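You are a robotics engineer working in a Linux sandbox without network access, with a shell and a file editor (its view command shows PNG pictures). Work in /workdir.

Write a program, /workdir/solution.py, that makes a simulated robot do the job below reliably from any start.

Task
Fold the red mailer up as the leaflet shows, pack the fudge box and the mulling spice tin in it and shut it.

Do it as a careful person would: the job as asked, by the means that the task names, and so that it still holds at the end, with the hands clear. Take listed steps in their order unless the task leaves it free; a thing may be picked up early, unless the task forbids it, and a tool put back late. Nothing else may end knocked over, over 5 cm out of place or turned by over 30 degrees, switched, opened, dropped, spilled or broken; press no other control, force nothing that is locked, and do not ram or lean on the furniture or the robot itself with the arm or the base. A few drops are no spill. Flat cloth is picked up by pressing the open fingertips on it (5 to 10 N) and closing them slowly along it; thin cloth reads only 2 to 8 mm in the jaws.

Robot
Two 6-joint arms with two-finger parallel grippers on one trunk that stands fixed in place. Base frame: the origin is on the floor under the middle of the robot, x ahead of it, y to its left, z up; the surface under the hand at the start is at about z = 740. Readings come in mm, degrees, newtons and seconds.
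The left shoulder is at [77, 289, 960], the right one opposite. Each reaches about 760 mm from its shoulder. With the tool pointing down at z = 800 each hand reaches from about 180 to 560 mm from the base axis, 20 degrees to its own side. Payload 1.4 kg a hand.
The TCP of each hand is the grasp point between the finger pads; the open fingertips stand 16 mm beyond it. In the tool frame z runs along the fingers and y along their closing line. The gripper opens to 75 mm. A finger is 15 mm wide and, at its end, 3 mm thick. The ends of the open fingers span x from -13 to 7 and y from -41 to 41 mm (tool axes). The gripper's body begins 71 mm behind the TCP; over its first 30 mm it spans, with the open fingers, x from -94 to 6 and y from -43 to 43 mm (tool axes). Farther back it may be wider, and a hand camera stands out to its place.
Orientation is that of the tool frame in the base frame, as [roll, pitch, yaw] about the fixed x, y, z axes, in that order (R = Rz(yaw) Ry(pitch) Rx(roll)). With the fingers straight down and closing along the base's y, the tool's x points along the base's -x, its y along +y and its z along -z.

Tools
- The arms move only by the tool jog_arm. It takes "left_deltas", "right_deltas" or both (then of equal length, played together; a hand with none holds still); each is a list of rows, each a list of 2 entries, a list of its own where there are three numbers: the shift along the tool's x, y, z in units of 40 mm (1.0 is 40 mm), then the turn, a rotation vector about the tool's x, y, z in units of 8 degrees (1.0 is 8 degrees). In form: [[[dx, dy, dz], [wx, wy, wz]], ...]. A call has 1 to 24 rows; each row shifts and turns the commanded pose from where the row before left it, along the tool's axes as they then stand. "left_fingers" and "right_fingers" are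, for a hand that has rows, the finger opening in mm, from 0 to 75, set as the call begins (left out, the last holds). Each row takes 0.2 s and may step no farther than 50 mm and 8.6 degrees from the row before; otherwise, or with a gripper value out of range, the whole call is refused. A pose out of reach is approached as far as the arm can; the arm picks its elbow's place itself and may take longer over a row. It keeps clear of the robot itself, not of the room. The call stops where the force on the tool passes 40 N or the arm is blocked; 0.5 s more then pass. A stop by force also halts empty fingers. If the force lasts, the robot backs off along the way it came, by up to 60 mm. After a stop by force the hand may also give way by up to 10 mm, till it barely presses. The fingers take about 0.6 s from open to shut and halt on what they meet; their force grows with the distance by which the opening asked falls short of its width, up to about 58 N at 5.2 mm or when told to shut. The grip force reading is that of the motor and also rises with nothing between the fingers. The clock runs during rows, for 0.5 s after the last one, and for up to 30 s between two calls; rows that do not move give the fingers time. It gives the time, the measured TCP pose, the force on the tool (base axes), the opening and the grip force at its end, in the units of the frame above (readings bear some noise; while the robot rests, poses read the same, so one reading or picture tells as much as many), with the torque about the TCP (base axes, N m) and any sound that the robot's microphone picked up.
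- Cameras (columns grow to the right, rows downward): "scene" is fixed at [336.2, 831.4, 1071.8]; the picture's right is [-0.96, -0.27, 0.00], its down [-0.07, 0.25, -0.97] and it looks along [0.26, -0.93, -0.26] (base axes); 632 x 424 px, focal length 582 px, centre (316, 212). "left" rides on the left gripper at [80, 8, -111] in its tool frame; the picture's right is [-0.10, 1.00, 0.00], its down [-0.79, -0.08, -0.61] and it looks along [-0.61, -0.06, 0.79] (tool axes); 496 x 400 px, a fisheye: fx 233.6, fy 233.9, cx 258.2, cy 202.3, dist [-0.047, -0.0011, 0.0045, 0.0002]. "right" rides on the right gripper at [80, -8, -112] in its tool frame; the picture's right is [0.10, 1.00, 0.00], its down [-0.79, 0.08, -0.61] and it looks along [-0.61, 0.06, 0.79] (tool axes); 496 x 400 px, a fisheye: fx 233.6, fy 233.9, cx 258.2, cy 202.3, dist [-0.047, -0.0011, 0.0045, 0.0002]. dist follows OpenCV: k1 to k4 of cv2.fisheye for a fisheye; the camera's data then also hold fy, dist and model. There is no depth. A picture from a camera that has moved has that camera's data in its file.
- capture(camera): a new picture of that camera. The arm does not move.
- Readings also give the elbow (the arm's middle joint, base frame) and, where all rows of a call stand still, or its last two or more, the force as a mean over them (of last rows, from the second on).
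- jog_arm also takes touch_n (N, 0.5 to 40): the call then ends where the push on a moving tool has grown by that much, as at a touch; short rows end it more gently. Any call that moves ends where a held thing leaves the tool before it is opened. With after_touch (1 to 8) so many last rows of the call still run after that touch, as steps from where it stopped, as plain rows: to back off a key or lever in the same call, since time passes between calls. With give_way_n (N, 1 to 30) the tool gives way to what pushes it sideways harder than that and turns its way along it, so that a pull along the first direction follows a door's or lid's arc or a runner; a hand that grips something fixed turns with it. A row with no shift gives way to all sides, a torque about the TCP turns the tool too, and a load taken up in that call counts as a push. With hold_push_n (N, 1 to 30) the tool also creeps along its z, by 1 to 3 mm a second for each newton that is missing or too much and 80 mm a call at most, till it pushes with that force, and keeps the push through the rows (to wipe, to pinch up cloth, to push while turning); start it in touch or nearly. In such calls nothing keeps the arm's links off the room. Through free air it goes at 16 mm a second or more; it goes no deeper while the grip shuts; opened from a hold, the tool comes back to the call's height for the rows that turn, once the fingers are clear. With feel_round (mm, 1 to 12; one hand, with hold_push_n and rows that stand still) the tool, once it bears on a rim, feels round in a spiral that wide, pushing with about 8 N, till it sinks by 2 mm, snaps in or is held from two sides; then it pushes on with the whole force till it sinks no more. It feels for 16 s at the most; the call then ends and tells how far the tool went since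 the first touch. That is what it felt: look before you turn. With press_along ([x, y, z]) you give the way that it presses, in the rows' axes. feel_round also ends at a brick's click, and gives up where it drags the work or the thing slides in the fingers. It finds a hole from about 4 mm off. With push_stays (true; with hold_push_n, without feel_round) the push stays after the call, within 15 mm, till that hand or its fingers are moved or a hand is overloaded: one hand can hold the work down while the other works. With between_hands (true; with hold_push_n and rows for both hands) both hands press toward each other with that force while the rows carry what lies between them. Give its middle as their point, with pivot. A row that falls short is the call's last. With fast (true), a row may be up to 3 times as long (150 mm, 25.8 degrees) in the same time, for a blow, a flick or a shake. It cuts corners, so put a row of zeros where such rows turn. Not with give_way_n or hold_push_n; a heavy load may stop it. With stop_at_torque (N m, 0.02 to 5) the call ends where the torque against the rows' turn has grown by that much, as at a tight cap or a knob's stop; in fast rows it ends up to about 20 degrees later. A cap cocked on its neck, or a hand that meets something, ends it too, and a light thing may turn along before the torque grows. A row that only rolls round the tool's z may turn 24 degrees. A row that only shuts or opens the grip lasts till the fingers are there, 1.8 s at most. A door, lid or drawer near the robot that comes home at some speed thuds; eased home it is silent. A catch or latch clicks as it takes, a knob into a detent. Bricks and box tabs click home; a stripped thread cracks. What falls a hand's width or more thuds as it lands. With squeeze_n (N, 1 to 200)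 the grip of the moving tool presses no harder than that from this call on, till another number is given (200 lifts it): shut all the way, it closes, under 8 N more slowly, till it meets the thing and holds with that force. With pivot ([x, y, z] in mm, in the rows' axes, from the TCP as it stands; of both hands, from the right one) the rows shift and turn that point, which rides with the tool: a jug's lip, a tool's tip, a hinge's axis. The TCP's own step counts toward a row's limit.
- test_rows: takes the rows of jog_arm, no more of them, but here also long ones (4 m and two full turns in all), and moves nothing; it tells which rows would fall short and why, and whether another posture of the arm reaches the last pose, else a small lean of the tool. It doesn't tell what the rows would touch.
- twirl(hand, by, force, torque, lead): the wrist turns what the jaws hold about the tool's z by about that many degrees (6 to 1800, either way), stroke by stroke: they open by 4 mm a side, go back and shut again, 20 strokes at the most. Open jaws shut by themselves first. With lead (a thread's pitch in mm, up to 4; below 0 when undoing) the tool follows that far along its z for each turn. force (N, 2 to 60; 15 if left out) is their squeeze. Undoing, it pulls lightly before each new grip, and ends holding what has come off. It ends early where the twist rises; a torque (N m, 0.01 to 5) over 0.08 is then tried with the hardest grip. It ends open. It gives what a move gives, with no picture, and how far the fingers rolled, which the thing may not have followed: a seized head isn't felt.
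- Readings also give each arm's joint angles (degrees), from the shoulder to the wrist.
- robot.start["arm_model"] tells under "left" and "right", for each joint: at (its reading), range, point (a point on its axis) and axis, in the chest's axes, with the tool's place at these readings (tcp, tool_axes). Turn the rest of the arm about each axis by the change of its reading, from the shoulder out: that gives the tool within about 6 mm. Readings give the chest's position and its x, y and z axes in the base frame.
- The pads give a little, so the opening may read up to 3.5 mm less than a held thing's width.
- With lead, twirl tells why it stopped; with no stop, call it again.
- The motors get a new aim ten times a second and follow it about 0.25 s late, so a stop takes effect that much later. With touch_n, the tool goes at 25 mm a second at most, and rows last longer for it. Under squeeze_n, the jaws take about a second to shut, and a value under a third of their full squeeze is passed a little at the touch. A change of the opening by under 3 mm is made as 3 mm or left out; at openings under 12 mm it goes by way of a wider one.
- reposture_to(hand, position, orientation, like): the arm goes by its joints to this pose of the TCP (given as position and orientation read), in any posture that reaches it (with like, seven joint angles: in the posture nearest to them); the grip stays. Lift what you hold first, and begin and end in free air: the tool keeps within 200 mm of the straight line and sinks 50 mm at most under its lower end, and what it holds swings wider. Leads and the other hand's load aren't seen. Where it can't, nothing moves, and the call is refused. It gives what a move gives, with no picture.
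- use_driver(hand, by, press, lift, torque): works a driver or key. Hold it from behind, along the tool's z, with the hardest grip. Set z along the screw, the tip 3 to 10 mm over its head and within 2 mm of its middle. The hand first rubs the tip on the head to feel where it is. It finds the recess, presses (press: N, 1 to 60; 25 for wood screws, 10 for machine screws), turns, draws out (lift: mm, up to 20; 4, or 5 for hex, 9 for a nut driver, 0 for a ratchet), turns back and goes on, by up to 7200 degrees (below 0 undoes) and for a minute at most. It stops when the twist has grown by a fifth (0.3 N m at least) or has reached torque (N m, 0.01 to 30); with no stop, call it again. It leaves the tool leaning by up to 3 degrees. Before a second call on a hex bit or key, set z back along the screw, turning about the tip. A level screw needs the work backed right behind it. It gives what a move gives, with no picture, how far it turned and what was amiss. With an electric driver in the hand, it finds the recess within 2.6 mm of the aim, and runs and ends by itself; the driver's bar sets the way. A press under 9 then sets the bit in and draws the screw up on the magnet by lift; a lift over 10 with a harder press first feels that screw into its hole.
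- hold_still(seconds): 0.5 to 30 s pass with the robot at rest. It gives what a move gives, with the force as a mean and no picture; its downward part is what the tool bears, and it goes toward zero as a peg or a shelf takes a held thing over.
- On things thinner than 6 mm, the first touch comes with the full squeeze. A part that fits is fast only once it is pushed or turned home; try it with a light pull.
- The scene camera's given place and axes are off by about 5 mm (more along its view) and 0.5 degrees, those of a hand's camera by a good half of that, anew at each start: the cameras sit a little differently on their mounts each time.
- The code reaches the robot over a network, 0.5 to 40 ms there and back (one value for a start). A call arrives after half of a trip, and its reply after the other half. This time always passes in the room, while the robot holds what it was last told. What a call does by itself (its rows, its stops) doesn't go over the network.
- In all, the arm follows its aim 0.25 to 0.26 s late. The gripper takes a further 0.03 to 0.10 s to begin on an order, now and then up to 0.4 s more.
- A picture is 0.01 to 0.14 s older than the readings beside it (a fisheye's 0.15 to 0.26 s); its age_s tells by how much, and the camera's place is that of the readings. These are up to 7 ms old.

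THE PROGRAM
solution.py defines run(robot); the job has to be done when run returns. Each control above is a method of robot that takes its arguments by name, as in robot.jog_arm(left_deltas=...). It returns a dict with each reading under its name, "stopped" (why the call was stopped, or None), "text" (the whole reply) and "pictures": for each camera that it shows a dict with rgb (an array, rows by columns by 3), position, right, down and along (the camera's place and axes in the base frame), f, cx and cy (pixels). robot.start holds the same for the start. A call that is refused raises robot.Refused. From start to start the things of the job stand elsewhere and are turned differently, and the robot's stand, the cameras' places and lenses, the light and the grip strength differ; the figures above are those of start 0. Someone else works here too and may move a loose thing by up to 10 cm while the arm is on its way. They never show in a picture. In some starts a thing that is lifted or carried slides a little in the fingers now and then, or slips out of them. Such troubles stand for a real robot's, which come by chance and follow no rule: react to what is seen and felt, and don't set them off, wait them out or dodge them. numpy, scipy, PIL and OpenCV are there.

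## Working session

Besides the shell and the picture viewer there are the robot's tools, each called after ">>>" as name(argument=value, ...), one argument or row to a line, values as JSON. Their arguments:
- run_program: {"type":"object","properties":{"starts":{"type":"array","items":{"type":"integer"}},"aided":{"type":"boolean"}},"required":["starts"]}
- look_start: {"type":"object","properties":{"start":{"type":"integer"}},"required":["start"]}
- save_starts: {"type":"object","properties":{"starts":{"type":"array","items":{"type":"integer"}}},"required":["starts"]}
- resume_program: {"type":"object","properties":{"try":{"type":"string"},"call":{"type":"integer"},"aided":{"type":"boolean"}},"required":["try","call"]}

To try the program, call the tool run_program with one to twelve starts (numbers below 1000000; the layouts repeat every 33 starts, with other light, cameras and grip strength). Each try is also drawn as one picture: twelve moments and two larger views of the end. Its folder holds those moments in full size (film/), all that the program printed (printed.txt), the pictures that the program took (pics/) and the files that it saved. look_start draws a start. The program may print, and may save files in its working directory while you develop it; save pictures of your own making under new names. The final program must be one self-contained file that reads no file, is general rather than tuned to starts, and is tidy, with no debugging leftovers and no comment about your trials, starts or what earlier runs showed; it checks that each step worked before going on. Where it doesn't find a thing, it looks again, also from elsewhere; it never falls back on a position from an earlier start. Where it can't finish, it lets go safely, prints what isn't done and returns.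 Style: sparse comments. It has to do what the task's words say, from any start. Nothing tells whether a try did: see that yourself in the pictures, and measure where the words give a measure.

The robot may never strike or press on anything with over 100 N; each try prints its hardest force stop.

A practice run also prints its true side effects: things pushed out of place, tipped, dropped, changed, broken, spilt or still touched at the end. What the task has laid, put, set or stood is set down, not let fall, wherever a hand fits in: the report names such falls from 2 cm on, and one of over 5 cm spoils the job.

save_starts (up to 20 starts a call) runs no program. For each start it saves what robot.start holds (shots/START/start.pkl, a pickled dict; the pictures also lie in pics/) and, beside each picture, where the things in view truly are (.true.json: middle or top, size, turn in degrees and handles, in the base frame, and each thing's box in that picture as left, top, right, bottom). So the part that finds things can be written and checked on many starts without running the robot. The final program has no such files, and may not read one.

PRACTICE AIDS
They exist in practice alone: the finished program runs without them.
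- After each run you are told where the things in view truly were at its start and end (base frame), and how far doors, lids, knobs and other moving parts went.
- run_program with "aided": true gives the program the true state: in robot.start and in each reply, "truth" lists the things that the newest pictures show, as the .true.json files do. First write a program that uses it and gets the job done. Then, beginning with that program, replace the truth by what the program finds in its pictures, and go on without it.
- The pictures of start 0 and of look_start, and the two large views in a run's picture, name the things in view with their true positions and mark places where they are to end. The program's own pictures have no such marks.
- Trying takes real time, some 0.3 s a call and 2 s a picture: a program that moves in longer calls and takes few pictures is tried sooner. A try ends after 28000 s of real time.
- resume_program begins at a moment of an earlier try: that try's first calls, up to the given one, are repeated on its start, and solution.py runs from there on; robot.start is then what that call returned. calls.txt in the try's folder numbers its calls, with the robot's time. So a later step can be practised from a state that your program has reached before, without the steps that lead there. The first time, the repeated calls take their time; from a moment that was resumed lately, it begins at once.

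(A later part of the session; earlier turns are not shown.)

```bash
cd /workdir && cat src/d_sight.py
```

```text
# ---------------------------------------------------------------- sight

class View:
    """A hand's picture with the light's colour cast taken out and the robot's own parts masked."""

    def __init__(self, hands, h):
        self.arm = arm = hands.arm[h]
        self.pic = pic = hands.picture(h)
        self.q, self.load = arm.q.copy(), arm.load.copy()
        rgb = pic['rgb'].astype(np.float32)
        if arm.white is None:
            low = rgb.min(2)
            white = np.median(rgb[low > np.percentile(low, 70)], 0)
            arm.white = white / white.mean()
        r, g, b = cv2.split(cv2.GaussianBlur(rgb / arm.white, (0, 0), .6))
        self.blue, self.warm, self.tan = b, (r - b) / (r + b + 15), (g - b) / (r + 25)
        self.green = (g - r) / (g + r + 15)
        self.free = clear_of_robot(self.camera(), arm, hands.arm[OTHER[h]])
        self.card = (self.warm > .33) & (r > 1.15 * g)
        self.light = (self.warm < .15) & (b > .45 * np.percentile(b, 95))

    def camera(self, cal=None):
        return self.arm.camera(self.q, cal, self.load)


def clear_of_robot(C, arm, mate):
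    """The pixels that show neither the camera's own hand nor the other arm."""
    rows, columns = arm.lens['rgb'].shape[:2]
    v = rays(arm.lens, C, np.stack(np.meshgrid(np.arange(3.5, columns, 8), np.arange(3.5, rows, 8)), -1))
    balls = arm_balls(mate.h, mate.q, mate.width)
    way = apply(mate.now() @ inv(mate.reading), balls[:, :3]) - C[:3, 3]
    hidden = (v @ way.T > np.sqrt(np.maximum((way ** 2).sum(1) - (balls[:, 3] + 4) ** 2, 0))).any(2) | (v @ C[:3, 2] < .52)
    hidden = cv2.resize(hidden.astype(np.uint8), (columns, rows), interpolation=cv2.INTER_NEAREST)
    for corners, _ in hand_hulls(arm.width)[:5]:
        a, b = np.triu_indices(len(corners))
        pixels = project(arm.lens, arm.mount, (corners[a] + corners[b]) / 2)
        cv2.fillConvexPoly(hidden, cv2.convexHull(np.round(pixels).astype(np.int32)), 1)
    return 1 - cv2.dilate(hidden, np.ones((7, 7), np.uint8))


def card_edges(F, eye, use):
    """Points of the outline against the background and of cut edges that face the eye."""
    rows = np.nonzero(use[RIM[:, 5].astype(int)])[0]
    M = F[RIM[rows, 5].astype(int)]
    mid = M[:, :3, 3] + M[:, :3, 0] * RIM[rows, :1] + M[:, :3, 1] * RIM[rows, 1:2] + 1.5 * M[:, :3, 2]
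    out, face = M[:, :3, 0] * RIM[rows, 2:3] + M[:, :3, 1] * RIM[rows, 3:4], M[:, :3, 2]
    along, ray = np.cross(face, out), mid - eye
    across = np.cross(along, ray)
    across *= np.sign((across * out).sum(1, keepdims=True) + 1e-9) / (norm(across, axis=1, keepdims=True) + 1e-9)
    X = mid + 1.5 * face * np.sign((across * face).sum(1, keepdims=True))
    broad = norm(np.cross(along, ray), axis=1) > .3 * norm(ray, axis=1)
    outline = broad & np.isinf(first_hit(F, eye, np.r_[X + .9 * across, X + 4 * across])).reshape(2, -1).all(0)
    cut = broad & CUT[rows] & ((out * ray).sum(1) < -.4 * norm(ray, axis=1))
    cut[cut] = ((first_hit(F, eye, mid[cut] + 1.5 * out[cut]) > .99)
                & (np.abs(first_hit(F, eye, mid[cut] + 5 * out[cut]) - 1) > .02))
    both = lambda a, b: np.r_[a[outline], b[cut]]
    return both(X, mid), both(along, along), both(across, across), both(rows, rows), both(~outline, cut)


def edges_in_view(lens, free, C, F, use):
    """The edge points that a camera has in view, with their pixels, ways along and across, and pixels per mm."""
    X, along, across, rows, cut = card_edges(F, C[:3, 3], use)
    u = project(lens, C, X)
    keep = sample(free, u) > .5
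    X, along, across, rows, cut, u = (a[keep] for a in (X, along, across, rows, cut, u))
    t = project(lens, C, X + along) - u
    n = np.c_[t[:, 1], -t[:, 0]] / (norm(t, axis=1, keepdims=True) + 1e-9)
    n *= np.sign(((project(lens, C, X + across) - u) * n).sum(1, keepdims=True))
    slope = np.column_stack([((project(lens, C, X + .1 * e) - u) * n).sum(1) * 10 for e in np.eye(3)])
    return dict(X=X, rows=rows, cut=cut, u=u, t=t, n=n, slope=slope)


def edge_jacobian(e, chosen, C, F):
    """How the chosen points move across their edges with the camera and the creases, and their variance."""
    X, g, rows, cut = (e[k][chosen] for k in ('X', 'slope', 'rows', 'cut'))
    pivots = np.einsum('kij,kj->ki', F[1:, :3, :3], PIVOTS[1:]) + F[1:, :3, 3]
    axes = np.einsum('kij,kj->ki', F[1:, :3, :3], AXES[1:])
    swing = np.einsum('nkj,nj->nk', np.cross(axes, X[:, None] - pivots), g) * HANGS[RIM[rows, 5].astype(int)]
    _, side, count = np.unique(RIM[rows, 4] + 20 * RIM[rows, 5], return_inverse=True, return_counts=True)
    return (np.c_[-g @ C[:3, :3], np.radians(np.c_[np.cross(g, X - C[:3, 3]) @ C[:3, :3], swing])],
            (.3 + .3 * cut + .2 * (g * g).sum(1)) * (1 + count[side] / 3))


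def find_edges(view, C, F, use, reach):
    """Adds to each edge point its pixel offset, whether it was found, and whether the picture denies it."""
    e = edges_in_view(view.pic, view.free, C, F, use)
    u, t, n, cut = e['u'], e['t'], e['n'], e['cut']
    s = np.arange(-reach - 3.5, reach + 3.6, .5)
    line = u[:, None] + n[:, None] * s[:, None]
    blue, warm, tan = (np.mean([sample(image, line + k * t[:, None]) for k in ks], 0) for image, ks in (
        (view.blue, (-1.5, 0, 1.5)), (view.warm, (-1.5, 0, 1.5)), (view.tan, (-3, -1.5, 0, 1.5, 3))))
    inner, before, at, after, outer = slice(0, -14), slice(6, -8), slice(7, -7), slice(8, -6), slice(14, None)
    level = (blue[:, inner] + blue[:, outer]) / 2
    step = ((warm[:, inner] > .25) & (warm[:, outer] < .16) & (blue[:, outer] > 1.6 * blue[:, inner] + 12)
            & (blue[:, at] <= level) & (blue[:, after] > level))
    step_at = .5 * (level - blue[:, at]) / np.maximum(blue[:, after] - blue[:, at], 1e-3)
    ridge = ((tan[:, at] - np.maximum(tan[:, inner], tan[:, outer]) > .035) & (warm[:, at] > .15)
             & (tan[:, at] >= tan[:, before]) & (tan[:, at] > tan[:, after]))
    ridge_at = .25 * (tan[:, after] - tan[:, before]) / np.maximum(2 * tan[:, at] - tan[:, after] - tan[:, before], 1e-6)
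    seen = np.where(cut[:, None], ridge, step) & (sample(view.free, line[:, at]) > .5)
    offsets = s[at] + np.where(cut[:, None], ridge_at, step_at)
    i, j = np.arange(len(u)), np.where(seen, np.abs(offsets), 1e9).argmin(1)
    found, middle = seen[i, j], len(s) // 2
    on = lambda mask, k: sample(mask, line[:, middle + k]) > .5
    denied = ~found & np.where(cut, on(view.card, 0) | on(view.light, 0), on(view.card, 6) | on(view.light, -6))
    return dict(e, offset=offsets[i, j], found=found, denied=denied)


def edge_score(e):
    weight = np.where(e['cut'], .7, 1)
    return (weight * (e['found'] / (1 + (e['offset'] / 3) ** 2) - .7 * e['denied'])).sum()


def panel_frames(angles):
    return np.array(list(frames(dict(zip(CREASES, angles))).values()))


def fit_edges(view, guess, start, spread, use, reaches):
    """Fits the camera's pose in the mailer's frame and the creases' angles; gives them with their information."""
    (C0, angles0), (C, angles) = guess, start
    prior = inv(spread)
    for reach in reaches:
        F = panel_frames(angles)
        e = find_edges(view, C, F, use, reach)
        (J, variance), offset = edge_jacobian(e, e['found'], C, F), e['offset'][e['found']]
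        off, d = np.r_[gap(C0, C), angles - angles0], np.zeros(len(prior))
        for scale in (.6, .4, .3, .3):
            w = 1 / variance / (1 + ((offset - J @ d) / max(1, scale * reach)) ** 2) ** 2
            information = (J.T * w) @ J
            d = np.linalg.solve(prior + information, (J.T * w) @ offset - prior @ off)
        pull = (J.T * w) @ (offset - J @ d)
        C, angles = C @ nudge(d[:6]), angles + d[6:]
    return C, angles, information, pull


def sweep(view, C, F, use, shift, spin):
    """Searches for the slide and turn on the table that lays the model over the red in the picture."""
    X, _, across, _, cut = card_edges(F, C[:3, 3], use)
    X, across = X[~cut][::2], across[~cut][::2]
    body = np.vstack([apply(M, DOTS[name][::40]) for M, name, wanted in zip(F, NAMES, use) if wanted])
    points = np.r_[X + 6 * across, X - 6 * across, body]
    signs = np.r_[-np.ones(len(X)), np.ones(len(X) + len(body))]
    image = np.pad((view.card.astype(np.float32) - view.light) * view.free, 1)
    random = np.random.default_rng(0)
    size = np.array([shift, shift, spin])
    trials = np.r_[np.zeros((1, 3)), random.uniform(-1, 1, (int(np.clip(shift ** 2 * spin / 300, 300, 9000)), 3)) * size]
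    for jitter in (.12, .06, .03, .015, 0):
        c, s = np.cos(np.radians(trials[:, 2:])), np.sin(np.radians(trials[:, 2:]))
        moved = np.stack([c * points[:, 0] - s * points[:, 1] + trials[:, :1], s * points[:, 0] + c * points[:, 1]
                          + trials[:, 1:2], 0 * c + points[:, 2]], -1)
        u = np.clip(np.round(project(view.pic, C, moved)) + 1, 0, np.array(image.shape[::-1]) - 1).astype(int)
        scores = image[u[..., 1], u[..., 0]] @ signs / len(signs) - .01 * ((trials / size) ** 2).sum(1)
        best = trials[np.argsort(-scores)[:25]]
        trials = np.r_[best, np.repeat(best, 12, 0) + random.normal(size=(300, 3)) * jitter * np.clip(size, 15, [130, 130, 70])]
    return pose([*best[0, :2], 0], rot('z', best[0, 2]))


class Tracker:
    """Kalman filter over both arms' calibration, the mailer's place and its creases' angles."""
    CAL = {'left': slice(0, 30), 'right': slice(30, 60)}
    PLACE, ANGLES = slice(60, 63), slice(63, None)

    def __init__(self, hands):
        self.hands = hands
        self.x = np.r_[CAL_MEAN, CAL_MEAN, 400, 0, 0, np.zeros(len(CREASES))]
        self.P = np.diag(np.r_[CAL_SPREAD, CAL_SPREAD, 200, 200, 180, np.full(len(CREASES), .2)] ** 2)
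        self.rocking, self.table_edge = .1, 290

    @property
    def B(self):
        return planar(*self.x[self.PLACE])

    @property
    def angles(self):
        return dict(zip(CREASES, self.x[self.ANGLES]))

    def doubt(self, name):
        k = 63 + CREASES.index(name)
        return np.sqrt(self.P[k, k])

    def expect(self, angles, spread):
        for name, angle in angles.items():
            k = 63 + CREASES.index(name)
            self.x[k], self.P[k], self.P[:, k] = angle, 0, 0
            self.P[k, k] = spread ** 2

    def loosen(self, spread, *names):
        for name in names:
            k = 63 + CREASES.index(name)
            self.P[k, k] += spread ** 2

    def moved(self, shift, spin, to=None):
        if to is not None:
            self.x[self.PLACE] = *to[:2, 3], yaw_of(to)
        self.P[self.PLACE, self.PLACE] += np.diag([shift, shift, spin]) ** 2

    def predict(self, view, x):
        """The camera in the mailer's frame, and how it and the angles change with the state."""
        seen_from = lambda x: inv(planar(*x[self.PLACE])) @ view.camera(x[self.CAL[view.arm.h]])
        C, J = seen_from(x), np.zeros((6 + len(CREASES), len(x)))
        for k in np.r_[self.CAL[view.arm.h], self.PLACE]:
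            J[:6, k] = gap(C, seen_from(x + .01 * (np.arange(len(x)) == k))) / .01
        J[6:, self.ANGLES] = np.eye(len(CREASES))
        return C, J

    def noise(self, C):
        rock = np.column_stack([gap(C, nudge(v) @ C) for v in np.diag([0, 0, 1.5, 1, 1, 0]) * self.rocking])
        N = np.diag(np.r_[[.4] * 3, [.1] * 3, [.3] * len(CREASES)] ** 2)
        N[:6, :6] += rock @ rock.T
        return N

    def match(self, view, search, spin=0):
        """Fits the model to the picture; search gives ranges for the creases that may stand anywhere."""
        C0, J = self.predict(view, self.x)
        spread = J @ self.P @ J.T + self.noise(C0)
        guess = C0, self.x[self.ANGLES]
        C, angles = pose(R=rot('z', -spin)) @ C0, guess[1].copy()
        use = ~HANGS[:, [CREASES.index(name) for name in search]].any(1)
        shift = 3 * np.sqrt(np.trace(spread[:3, :3]) / 2 + np.trace(spread[3:6, 3:6]) * 4)
        if shift > 14:
            yaw = np.sqrt(self.P[62, 62])
            C = inv(sweep(view, C, panel_frames(angles), use, min(shift, 230), min(3 * yaw + 3, 30))) @ C
        wide = (16, 12) if shift > 30 else ()
        C, angles = fit_edges(view, guess, (C, angles), spread, use, wide + (9, 6, 4))[:2]
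        for name, (low, high) in search.items():
            k = CREASES.index(name)
            use = ~HANGS[:, [CREASES.index(n) for n in list(search)[list(search).index(name) + 1:]]].any(1)

            def merit(angle):
                F = panel_frames(np.where(np.arange(len(angles)) == k, angle, angles))
                return edge_score(find_edges(view, C, F, use, 4)) - ((angle - guess[1][k]) / self.doubt(name)) ** 2 / 2

            angles[k] = max(np.arange(low, high + 1, 4), key=merit)
        C, angles, information, pull = fit_edges(view, guess, (C, angles), spread, use, (6, 4, 3, 2.5))
        e, off = find_edges(view, C, panel_frames(angles), use, 2.5), np.r_[gap(C0, C), angles - guess[1]]
        found, surprise = e['found'].sum(), off @ np.linalg.solve(spread, off)
        good = found > 25 and e['denied'].sum() < .35 * found and surprise < 45
        return dict(C=C, angles=angles, information=information, pull=pull, good=good, score=edge_score(e) - surprise / 2,
                    edges=e, surprise=surprise)

    def promise(self, h, P, names):
        """The largest doubt about these creases that a look from this hand pose would leave."""
        arm, F = self.hands.arm[h], panel_frames(self.x[self.ANGLES])
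        W = P @ arm.mount
        C = inv(self.B) @ W
        e = edges_in_view(arm.lens, clear_of_robot(W, arm, self.hands.arm[OTHER[h]]), C, F, np.ones(len(NAMES), bool))
        ray = rays(arm.lens, W, e['u'])
        on_light = W[0, 3] + ray[:, 0] * (W[2, 3] - TABLE) / np.maximum(-ray[:, 2], 1e-3) > self.table_edge + 15
        J, variance = edge_jacobian(e, on_light | e['cut'], C, F)
        prior = np.diag(np.r_[[4] * 3, [1] * 3, np.sqrt(np.diag(self.P)[self.ANGLES]) + .3] ** -2)
        doubts = np.sqrt(np.diag(inv(prior + (J.T / (variance * (1 + 2 * e['cut'][on_light | e['cut']]))) @ J)))
        return max([norm(doubts[:3])] + [doubts[6 + CREASES.index(name)] for name in names])

    def absorb(self, view, fit):
        one = np.eye(len(fit['pull']))
        soften = inv(one + fit['information'] @ self.noise(fit['C']))
        information, pull = soften @ fit['information'], soften @ fit['pull']
        x = self.x.copy()
        x[self.PLACE] = *(B := view.camera() @ inv(fit['C']))[:2, 3], x[62] + wrap(yaw_of(B) - x[62])
        for _ in range(3):
            C, J = self.predict(view, x)
            gain = self.P @ J.T @ inv(one + information @ J @ self.P @ J.T)
            off = np.r_[gap(fit['C'], C), x[self.ANGLES] - fit['angles']] + J @ (self.x - x)
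            x = self.x + gain @ (pull - information @ off)
        P = self.P - gain @ information @ J @ self.P
        self.x, self.P = x, (P + P.T) / 2
        for h, arm in self.hands.arm.items():
            before = arm.now()
            arm.cal = x[self.CAL[h]].copy()
            arm.goal = arm.now() @ inv(before) @ arm.goal

    def look(self, h, search=None):
        """Takes a picture and brings the state up to date; tells whether the mailer was recognised."""
        self.view = view = View(self.hands, h)
        view.arm.sight_tips(view.pic)
        offsets = np.arange(6) + self.CAL[h].start
        self.P[offsets, offsets] += .06 ** 2
        search, sure = search or {}, self.P.copy()
        dump_look(self, view, search); self.searched = search #dev
        if self.P[62, 62] > 90 ** 2:
            fit = max((self.match(view, search, spin) for spin in range(0, 360, 45)), key=lambda f: f['score'])
        else:
            fit = self.match(view, search)
        for shift, spin, bend in ((8, 3, 4), (45, 12, 6)):
            if fit['good']:
                break
            report_look(self, view, fit, 'BAD') #dev
            self.moved(shift, spin)
            self.loosen(bend, *[name for name, angle in self.angles.items() if abs(angle) > 3])
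            fit = self.match(view, search)
        if fit['good']:
            before = self.B, view.camera() #dev
            self.absorb(view, fit)
            report_look(self, view, fit, 'ok', before) #dev
        else:
            report_look(self, view, fit, 'LOST') #dev
            self.P = sure
        return fit['good']


ITEMS = {'fudge box': dict(size=(125, 42, 18), squeeze=11), 'mulling spice tin': dict(size=(80, 48, 18), squeeze=22)}
BEARINGS = np.array([[np.cos(a), np.sin(a)] for a in np.arange(32) * np.pi / 16])
CELL, CORNER = 1.6, np.array([120, -680])


def from_above(view, height, *images):
    """The images as they would look on a level plane; columns run along x, rows along y."""
    x, y = np.meshgrid(np.arange(448) * CELL + CORNER[0], np.arange(848) * CELL + CORNER[1])
    u = project(view.pic, view.camera(), np.stack([x, y, np.full(x.shape, height)], -1)).astype(np.float32)
    return [cv2.remap(image.astype(np.float32), u[..., 0], u[..., 1], cv2.INTER_LINEAR) for image in images]


def near_edge(view):
    """The x at which the table begins, or None if the picture does not show it."""
    card, light, free = (image[150:-150] for image in from_above(view, TABLE, view.card, view.light, view.free))
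    seen = (free > .99) & (card < .5)
    share = ((light > .5) & seen).sum(0)[:140] / np.maximum(seen.sum(0)[:140], 1)
    known = seen.sum(0)[:140] > 60
    off = np.nonzero(known & (share < .6))[0]
    if known[60:].all():
        return CORNER[0] + CELL * (off.max() + 4 if len(off) else known.argmax())


def item_blobs(view, name, height):
    """Outlines of patches of the item's colour, and which of their points border on what is in view."""
    tan, green, blue, card, light, free = from_above(view, height, view.tan, view.green, view.blue, view.card, view.light, view.free)
    ground, free = (card + light > .5) & (free > .99), free > .99
    if name == 'fudge box':
        tan = cv2.GaussianBlur(tan - .5 * green * (green > -.12), (0, 0), 1)
        plain = np.where((light > .9) & free, tan, np.median(tan[(light > .9) & free]) if (light[free] > .9).any() else 0)
        plain = cv2.medianBlur(np.clip(plain[::4, ::4] * 1000 + 100, 0, 255).astype(np.uint8), 25)
        tan -= (cv2.resize(plain.astype(np.float32), tan.shape[::-1]) - 100) / 1000
        masks = [(tan > level) & (green < .02) & (green > -.2) for level in (.016, .028, .05, .09)]
    else:
        masks = [(green > level) & (tan > -.02) for level in (.07, .14)]
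    smooth = cv2.GaussianBlur(blue, (0, 0), 4)
    texture = np.abs(cv2.GaussianBlur(blue, (0, 0), .8) - smooth) / (smooth + 10)
    a, b, _ = ITEMS[name]['size']
    square = lambda n: np.ones((n, n), np.uint8)
    open_view = cv2.erode(free.astype(np.uint8), square(7))
    for mask in masks:
        mask = cv2.morphologyEx((mask & free).astype(np.uint8), cv2.MORPH_CLOSE, square(3))
        for contour in cv2.findContours(cv2.morphologyEx(mask, cv2.MORPH_OPEN, square(5)), cv2.RETR_EXTERNAL,
                                        cv2.CHAIN_APPROX_NONE)[0]:
            area, cells = cv2.contourArea(contour), contour[:, 0]
            if not .3 < area * CELL ** 2 / (a * b) < 4 or area < .75 * cv2.contourArea(cv2.convexHull(contour)):
                continue
            filled = cv2.drawContours(np.zeros_like(mask), [contour], 0, 1, -1)
            around = (cv2.dilate(filled, square(21)) > cv2.dilate(filled, square(9))) & free
            inside = filled > 0
            lettered = np.median(texture[inside]) > .009 and np.median(tan[inside]) > .035
            if around.any() and lettered and (height > TABLE + 10 or ground[around].mean() > .93):
                yield cells * CELL + CORNER, open_view[cells[:, 1], cells[:, 0]] > 0


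def find_item(view, name, floor=TABLE):
    """The item's underside pose and its size as it lies, or None if it is not seen."""
    eye, fits = view.camera()[:3, 3], []
    a, b, c = ITEMS[name]['size']
    for outline, shown in item_blobs(view, name, floor + 9):
        reach, middle = outline @ BEARINGS.T, outline.mean(0)
        shown = shown[reach.argmax(0)]
        for size, handicap in (((a, b, c), 0), ((a, c, b), 1.2)):
            corners = np.array(block((-size[0] / 2, -size[1] / 2, 0), (size[0] / 2, size[1] / 2, size[2])))

            def misfit(v):
                X = corners @ rot('z', v[2]).T + [v[0], v[1], floor] - eye
                d = ((eye + X * (floor + 9 - eye[2]) / X[:, 2:])[:, :2] @ BEARINGS.T).max(0) - reach.max(0) - v[3]
                return np.r_[np.where(shown | (d < 0), d, .05 * d), 2 * v[3]]

            for yaw in (0, 60, 120):
                fit = least_squares(misfit, [*middle, yaw, 0], loss='soft_l1', f_scale=2, max_nfev=20)
                error = np.sqrt(2 * fit.cost / len(BEARINGS)) * 200 / max(200, norm(np.r_[middle, floor] - eye))
                fits.append(dict(pose=pose([*fit.x[:2], floor], rot('z', fit.x[2])), size=size, whole=shown.mean() > .8,
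                                 error=error + handicap + 3 * (1 - shown.mean())))
    return min((fit for fit in fits if fit['error'] < 3.2), key=lambda fit: fit['error'], default=None)
```

```bash
cd /workdir && cat src/f_items.py; cat dev/lid.py | sed -n 60,107p
```

```text
# ---------------------------------------------------------------- the loose things

WORK_BLANK = planar(385, -155, 5)
DRAG_SPOTS = [(s * x, y) for s in (-1, 1) for x, y in ((114, -86), (114, 86), (106, 185), (190, 0))]
MIDDLE = np.array([0, 45, 3.])


def stroke(h, points, camera, edge):
    """Poses that take the fingertip through these points, as far as the table and the arm's room go."""
    poses, balls = [], []
    for p in points:
        azimuth, far = bearing(h, p)
        P = put(p, facing(azimuth + 180 + camera, azimuth, np.clip((far - 420) / 3.5, 0, 40)))
        q, margin = inverse(h, P)
        b = arm_balls(h, q, 0)
        if margin < 8 or stand_gap(h, b) < 15 or p[0] < edge + 15:
            break
        poses.append(P)
        balls.append(b)
    return poses, balls


def level_way(h, G, start, spot, yaws):
    """Poses that carry a thing just over the table to a spot, turned to whichever yaw suits the arm best."""
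    ways = []
    for yaw, round_about in product(yaws, (0, 360)):
        by = wrap(yaw - yaw_of(start))
        by -= np.sign(by) * round_about
        way = [raised(planar(*(start[:2, 3] + (spot - start[:2, 3]) * t), yaw_of(start) + by * t * t) @ G, 12)
               for t in np.linspace(0, 1, 12)]
        ways.append((min(min(inverse(h, P)[1] for P in way[2:]), 25) - abs(by) / 100, way))
    return max(ways, key=lambda way: way[0])[1]


class Clearer(Mover):
    """Finds the things on the table and lays them out for the work."""

    def __init__(self, robot):
        super().__init__(robot)
        self.edges, self.hand_for = [], {}

    def glance(self, h):
        found = self.eye.look(h)
        view = self.eye.view
        if found and (edge := near_edge(view)) is not None:
            self.edges.append(edge)
            self.eye.table_edge = np.median(self.edges)
        for name in ITEMS:
            item = find_item(view, name)
            if item and item['error'] < self.lying.get(name, {'error': 9})['error'] + .3:
                self.lying[name] = item
        return found

    def outlook(self, h, y=250):
        return put([340, SIDE[h] * y, TABLE + 170], facing(180, 0, 30))

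    def survey(self):
        """Finds everything, and learns from the blank where the hands truly are."""
        for h in HANDS:
            self.glance(h)
        self.rest(*HANDS)
        for h in HANDS:
            target = np.clip(apply(self.B, MIDDLE), [330, -150, 0], [450, 150, 999])
            azimuth = bearing(h, target)[0]
            for camera, aside, tilt, far in ((70, 0, 15, 120), (0, 60, 40, 130), (-70, -30, 30, 110)):
                P = put(target, facing(azimuth + 180 + SIDE[h] * camera, azimuth - SIDE[h] * aside, tilt), (20, 0, far))
                if self.room(h, P, 75, self.obstacles()) > 30:
                    self.travel(h, P, 75)
                    self.glance(h)
            self.travel(h, self.outlook(h), 75)
            self.glance(h)
        if self.eye.P[62, 62] > 3 ** 2:
            raise Trouble('the mailer is not found')
        for name in ITEMS:
            if name not in self.lying:
                self.seek(name)
        self.hand_for = dict(zip(sorted(ITEMS, key=lambda name: -self.lying[name]['pose'][1, 3]), HANDS))

    def seek(self, name):
        """Looks for a thing from one place after another."""
        self.lying.pop(name, None)
        hands = sorted(HANDS, key=lambda h: h != self.hand_for.get(name))
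        for (x, y, tilt), h in product(((340, 250, 30), (300, 420, 5), (300, 150, 5), (400, 420, 35), (400, 130, 35)), hands):
            P = put([x, SIDE[h] * y, TABLE + 170], facing(180, 0, tilt))
            if self.room(h, P, 75, self.obstacles()) > 24:
                self.travel(h, P, 75)
                if item := find_item(View(self.hands, h), name):
                    self.lying[name] = item
                    return
        raise Trouble('the %s is not found' % name)

    def grasp_for(self, h, item):
        """The most upright grasp across the thing for which the arm has room, in the thing's frame."""
        points, best = self.obstacles(), (0, None)
        points = points[points[:, 2] > item['pose'][2, 3] + item['size'][2] + 3]
        points = np.r_[points, np.zeros((1, 3))]
        for camera, along, across in product((0, 180), (0, 12, -12, 24, -24, 36, -36), (0, 7, -7)):
            G = put([0, 0, max(4 + abs(along) / 12 + abs(across) / 3, item['size'][2] - 22)], tilted(camera, along, across))
            room = min(self.room(h, raised(item['pose'] @ G, z), 75, points) for z in (25, 60))
            merit = min(room, 24) - abs(along) / 4 - abs(across) / 2
            if room > 15 and inverse(h, item['pose'] @ G)[1] > 5 and merit > best[0]:
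                best = merit, G
        return best[1]

    def close_look(self, h, name, P):
        """Tells whether the thing still lies where it was thought to."""
        self.travel(h, P, 75)
        was = self.lying[name]['pose']
        item = find_item(View(self.hands, h), name, was[2, 3])
        report_item(self, name, item) #dev
        if not item:
            self.seek(name)
            return False
        self.lying[name] = item
        item['pose'] = item['pose'] @ pose(R=rot('z', 180 * (abs(wrap(yaw_of(item['pose']) - yaw_of(was))) > 90)))
        return norm(gap(was, item['pose'])[:2]) < 20 and abs(gap(was, item['pose'])[5]) < 15

    def rake(self, h, name):
        """Draws a thing that lies too far for a grasp nearer with the fingertips."""
        azimuth = bearing(h, self.lying[name]['pose'][:3, 3])[0]
        out = rot('z', azimuth)[:, 0]
        if not self.close_look(h, name, put(self.lying[name]['pose'][:3, 3] + 70 * UP - 40 * out, facing(azimuth + 180, azimuth, 44))):
            return
        item = self.lying[name]
        depth = (np.array(item['size'][:2]) / 2 / (np.abs(out @ item['pose'][:3, :2]) + 1e-6)).min()
        P = max((put(item['pose'][:3, 3] + out * (depth + 22) + 9 * UP, facing(azimuth + camera, azimuth, tilt))
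                 for camera, tilt in ((180, 42), (125, 48), (-125, 48), (100, 52), (-100, 52))),
                key=lambda P: min(inverse(h, raised(P, 25))[1], 4))
        self.travel(h, raised(pose(-out * 50) @ P, 45), 0)
        self.hands.move(**{h: [raised(P, 25), P, pose(-out * 125) @ P]}, step=14)
        self.hands.move(**{h: raised(pose(-out * 115) @ P, 55)})
        item['pose'] = pose(-out * 110) @ item['pose']

    def holds(self, h, width):
        return abs(self.hands.arm[h].width - width + 1) < 4.5

    def carry(self, h, way, item):
        """Tells whether the thing is still in the fingers at the end of the way."""
        self.hands.carrying = True
        arrived = self.hands.move(**{h: way})
        self.hands.carrying = False
        return arrived and self.holds(h, item['size'][1])

    def pick(self, h, name):
        """Takes hold of a thing; gives the grasp in its frame and the thing."""
        for _ in range(9):
            G = self.grasp_for(h, self.lying[name])
            if G is None:
                self.rake(h, name)
            elif self.close_look(h, name, raised(self.lying[name]['pose'] @ G, 60)):
                item = self.lying[name]
                P = item['pose'] @ G
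                self.hands.move(**{h: [raised(P, 28), P]}, fingers={h: item['size'][1] + 27}, step=16)
                self.hands.settle(h, within=2)
                self.hands.grip(h, 0, wait=9, squeeze_n=ITEMS[name]['squeeze'])
                show(self, 'picked', [h]) #dev
                if self.holds(h, item['size'][1]):
                    return G, self.lying.pop(name)
                self.hands.grip(h, 75, squeeze_n=200)
                self.hands.move(**{h: raised(P, 60)})
        raise Trouble('the %s cannot be picked up' % name)

    def set_aside(self, name):
        """Lays a thing at the side of the table, clear of the folding."""
        h, card = self.hand_for[name], apply(self.B, card_dots({}))[:, :2]
        spot = next((np.array([400, SIDE[h] * y]) for y in (480, 510, 540) if norm(card - [400, SIDE[h] * y], axis=1).min() > 80),
                    np.array([400, SIDE[h] * 560]))
        for _ in range(4):
            G, item = self.pick(h, name)
            way = level_way(h, G, item['pose'], spot, (0, 180))
            if min(inverse(h, P)[1] for P in way[2:]) < 5:
                way = level_way(h, G, item['pose'], spot, range(0, 360, 30))
            if self.carry(h, way, item):
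                self.hands.move(**{h: raised(way[-1], -13)}, step=7)
            self.hands.grip(h, 75, squeeze_n=200)
            self.lying[name] = dict(item, pose=self.hands.arm[h].now() @ inv(G))
            self.lying[name]['pose'] = planar(*self.lying[name]['pose'][:2, 3], yaw_of(self.lying[name]['pose']))
            P = raised(self.hands.arm[h].goal, 60)
            self.hands.move(**{h: P})
            self.close_look(h, name, P)
            if norm(self.lying[name]['pose'][:2, 3] - spot) < 35:
                return self.rest(h)
        raise Trouble('the %s cannot be set aside' % name)

    def drag(self, goal, press=8):
        """Drags the flat blank toward a pose under two fingertips."""
        hands, B = self.hands, self.B
        by, middle = wrap(yaw_of(goal) - yaw_of(B)), apply(B, MIDDLE)
        shift = apply(goal, MIDDLE) - middle
        count = int(max(norm(shift) / 25, abs(by) / 8)) + 1
        course = [pose(middle + shift * t, rot('z', by * t)) @ pose(-middle) @ B for t in np.arange(count + 1) / count]
        ways = {h: [] for h in HANDS}
        for h, spot in product(HANDS, DRAG_SPOTS):
            points = [apply(M, (*spot, 3)) for M in course]
            poses, balls = max((stroke(h, points, a, self.eye.table_edge) for a in (0, -50, 50, -100, 100)),
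                               key=lambda option: len(option[0]))
            ways[h].append((np.array(spot), poses, balls))
        plans = []
        for (a, left, left_balls), (b, right, right_balls) in product(ways['left'], ways['right']):
            n = 0
            while n < min(len(left), len(right)) and norm(a - b) > 200 and ball_gap(left_balls[n], right_balls[n]) > 30:
                n += 1
            plans.append((n - norm((a + b) / 2 - MIDDLE[:2]) / 60 + norm(a - b) / 1000 - 99 * (n < 2), dict(left=left[:n], right=right[:n]), a, b))
        merit, way, a, b = max(plans, key=lambda plan: plan[0])
        say('drag', a, b, len(way['left']), 'of', count + 1) #dev
        if merit < -50:
            raise Trouble('the blank cannot be moved')
        for h in HANDS:
            with suppress(Trouble):
                self.travel(h, raised(way[h][0], 45), 0)
        if any(norm(gap(hands.arm[h].goal, raised(way[h][0], 45))) > 1 for h in HANDS):
            self.rest(*HANDS)
            for h in HANDS:
                self.travel(h, raised(way[h][0], 45), 0)
        if not self.eye.look('right') or norm(gap(B, self.B)[:2]) > 15:
            return
        hands.move(**{h: [raised(w[0], 8), raised(w[0], -1)] for h, w in way.items()}, step=12, wait=0)
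        hands.move(force={h: (-press * UP, TIP) for h in way})
        pushes = {h: (press * (.55 * np.array([unit(apply(Q, TIP) - apply(P, TIP)) for P, Q in zip(w, w[1:])]) - UP), TIP)
                  for h, w in way.items()}
        hands.move(**{h: w[1:] for h, w in way.items()}, force=pushes, step=15)
        self.eye.moved(14, 6, course[len(way['left']) - 1])
        hands.move(**{h: [raised(hands.arm[h].now(), z) for z in (3, 40, 100)] for h in way})
        if not self.eye.look('right') | self.eye.look('left'):
            self.rest('left')
            self.inspect('right')

    def lay_out_blank(self):
        """Draws the blank clear of whatever stands behind it, turns it there and slides it to the working place."""
        for _ in range(12):
            off, middle = gap(self.B, WORK_BLANK), apply(self.B, MIDDLE)
            if norm(off[:2]) < 14 and abs(off[5]) < 6:
                return self.rest('left')
            if abs(off[5]) < 25:
                self.drag(WORK_BLANK)
            else:
                yaw = yaw_of(self.B) if middle[0] > 400 else yaw_of(WORK_BLANK)
                self.drag(planar(365, -90, yaw) @ pose(-MIDDLE * [1, 1, 0]))
        raise Trouble('the blank does not get to the working place')
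        H.move(left=W.B@S,right=W.B@P,force={'right':(f+extra['right'],TIP),'left':(extra['left'],TIP)},step=10,wait=0); show(H,'c%d'%k[0],W.B)
        for h in HANDS:
            a=H.arm[h]; J=np.array([torques(h,a.q,d) for d in np.eye(3)]); m=a.miss()
            if norm(m)>1.5: extra[h]+=.7*np.linalg.solve(1000*(J/STIFFNESS)@J.T,m)
    snap(H,'scene','in'); checkpoint(H,'in',B=W.B)
    H.move(left=W.B@S,right=W.B@pose([0,-10,3])@P,step=5); show(H,'eased',W.B)
    W.go('right',[pose([0,-25,6])@P,pose([0,-35,60])@P]); show(H,'left',W.B); snap(H,'right','left'); sync(W)
    top=lambda l,off=0:put(apply(frames({**W.angles,'lid':l})['lid'],(0,212,-2-off)),tilted(180,0,20))
    l=W.angles['lid']; W.reach('right',top(l,20),0)
    for l,F in ((l,0),(78,3),(85,5),(90,8),(90,14)):
        W.go('right',top(l),force=-F*UP,step=6); show(H,'p%d'%l,W.B,['right'])
    W.go('right',top(90,50)); W.go('left',pose([0,40,25])@S); show(H,'done',W.B); snap(H,'right','done'); snap(H,'scene','done')
def compliance(a,point=TIP):
    J=np.array([torques(a.h,a.q,d,point) for d in np.eye(3)]); return 1000*(J/STIFFNESS)@J.T
def straddle(A,l,t,r,d,off=0):
    F=frames({**A,'lid':l,'tuck flap':t}); p1=apply(F['tuck flap'],(0,229+r,0)); p2=apply(F['lid'],(0,229-d,-off))
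    v=p2-p1; return put((p1+p2)/2,tilted(180,0,np.degrees(np.arctan2(v[2],v[1])))),norm(v),F
def shut(W):
    H=W.hands; l0,t0=W.angles['lid'],W.angles['tuck flap']
    S=put((0,58,35),tilted(180,0,-55)); W.reach('left',pose([0,25,10])@S,0); W.go('left',S,step=10); show(H,'stop',W.B)
    r=33
    def first(l,t,tl,w,off=0):
        M=frames({**W.angles,'lid':l,'tuck flap':t})['tuck flap']; R=tilted(180,max(0,tl-10),tl)
        return put(apply(M,(0,229+r,-off)),R,(0,-np.sign(R[1,1])*w/2,16)),w
    keys=[(l0,t0,*first(l0,t0,20,60)),(10,66,*first(10,66,16,60)),(22,76,*first(22,76,10,60)),(32,84,*first(32,84,4,56))]
    for l,t,d,off in ((40,94,36,3),(45,104,36,0),(50,112,36,0),(55,115,36,0),(59,115,36,0),(63,114,36,0),(67,112,36,0)):
        keys.append((l,t,*straddle(W.angles,l,t,r,d,off)[:2]))
    W.reach('right',first(l0,t0,20,60,20)[0],60)
    extra={h:np.zeros(3) for h in HANDS}
    for l,t,P,w in keys:
        F=frames({**W.angles,'lid':l,'tuck flap':t}); fn=4.5*(t-t0)/r
        f2=max(0,(crease_moment(164,l-l0)*.8-fn*(r+109.6*np.cos(np.radians(t))))/74) if l>35 else 0
        f=W.B[:3,:3]@(fn*F['tuck flap'][:3,2]+f2*F['lid'][:3,2])*.8
        back=-W.B[:3,1]*max(0,f@W.B[:3,1]-1.5)
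        for k in range(3 if l>42 else 1):
            H.move(left=W.B@S,right=W.B@P,force={'right':(f+extra['right'],TIP),'left':(back+extra['left'],TIP)},fingers={'right':w},step=10,wait=1); show(H,'c%d/%d'%(l,t),W.B)
            for h in HANDS:
                a=H.arm[h]; m=a.miss()
                if norm(m)>1.5: extra[h]+=.9*np.linalg.solve(compliance(a),m)
            if norm(m)<2.5: break
        if l in (45,55,63): snap(H,'right','c%d'%l); snap(H,'scene','c%d'%l)
    checkpoint(H,'in',B=W.B)
    R=tilted(180,0,3)
    def top(l,w,off=0): return put(apply(frames({**W.angles,'lid':l})['lid'],(0,229-34,-off)),R,(0,np.sign(R[1,1])*w/2,16))
    H.move(left=W.B@S,right=W.B@top(70,60),force={'right':(-2*UP,TIP)},fingers={'right':60},step=5); show(H,'eased',W.B)
    for l,w,F in ((76,64,3),(84,64,4),(90,64,6),(90,64,12)):
        W.go('right',top(l,w),force=-F*UP,point=(0,np.sign(R[1,1])*w/2,16),opening=w,step=6,wait=2); show(H,'p%d'%l,W.B,['right'])
    W.go('right',top(90,64,50)); W.go('left',pose([0,40,25])@S); show(H,'done',W.B); snap(H,'right','done'); snap(H,'scene','done')
```

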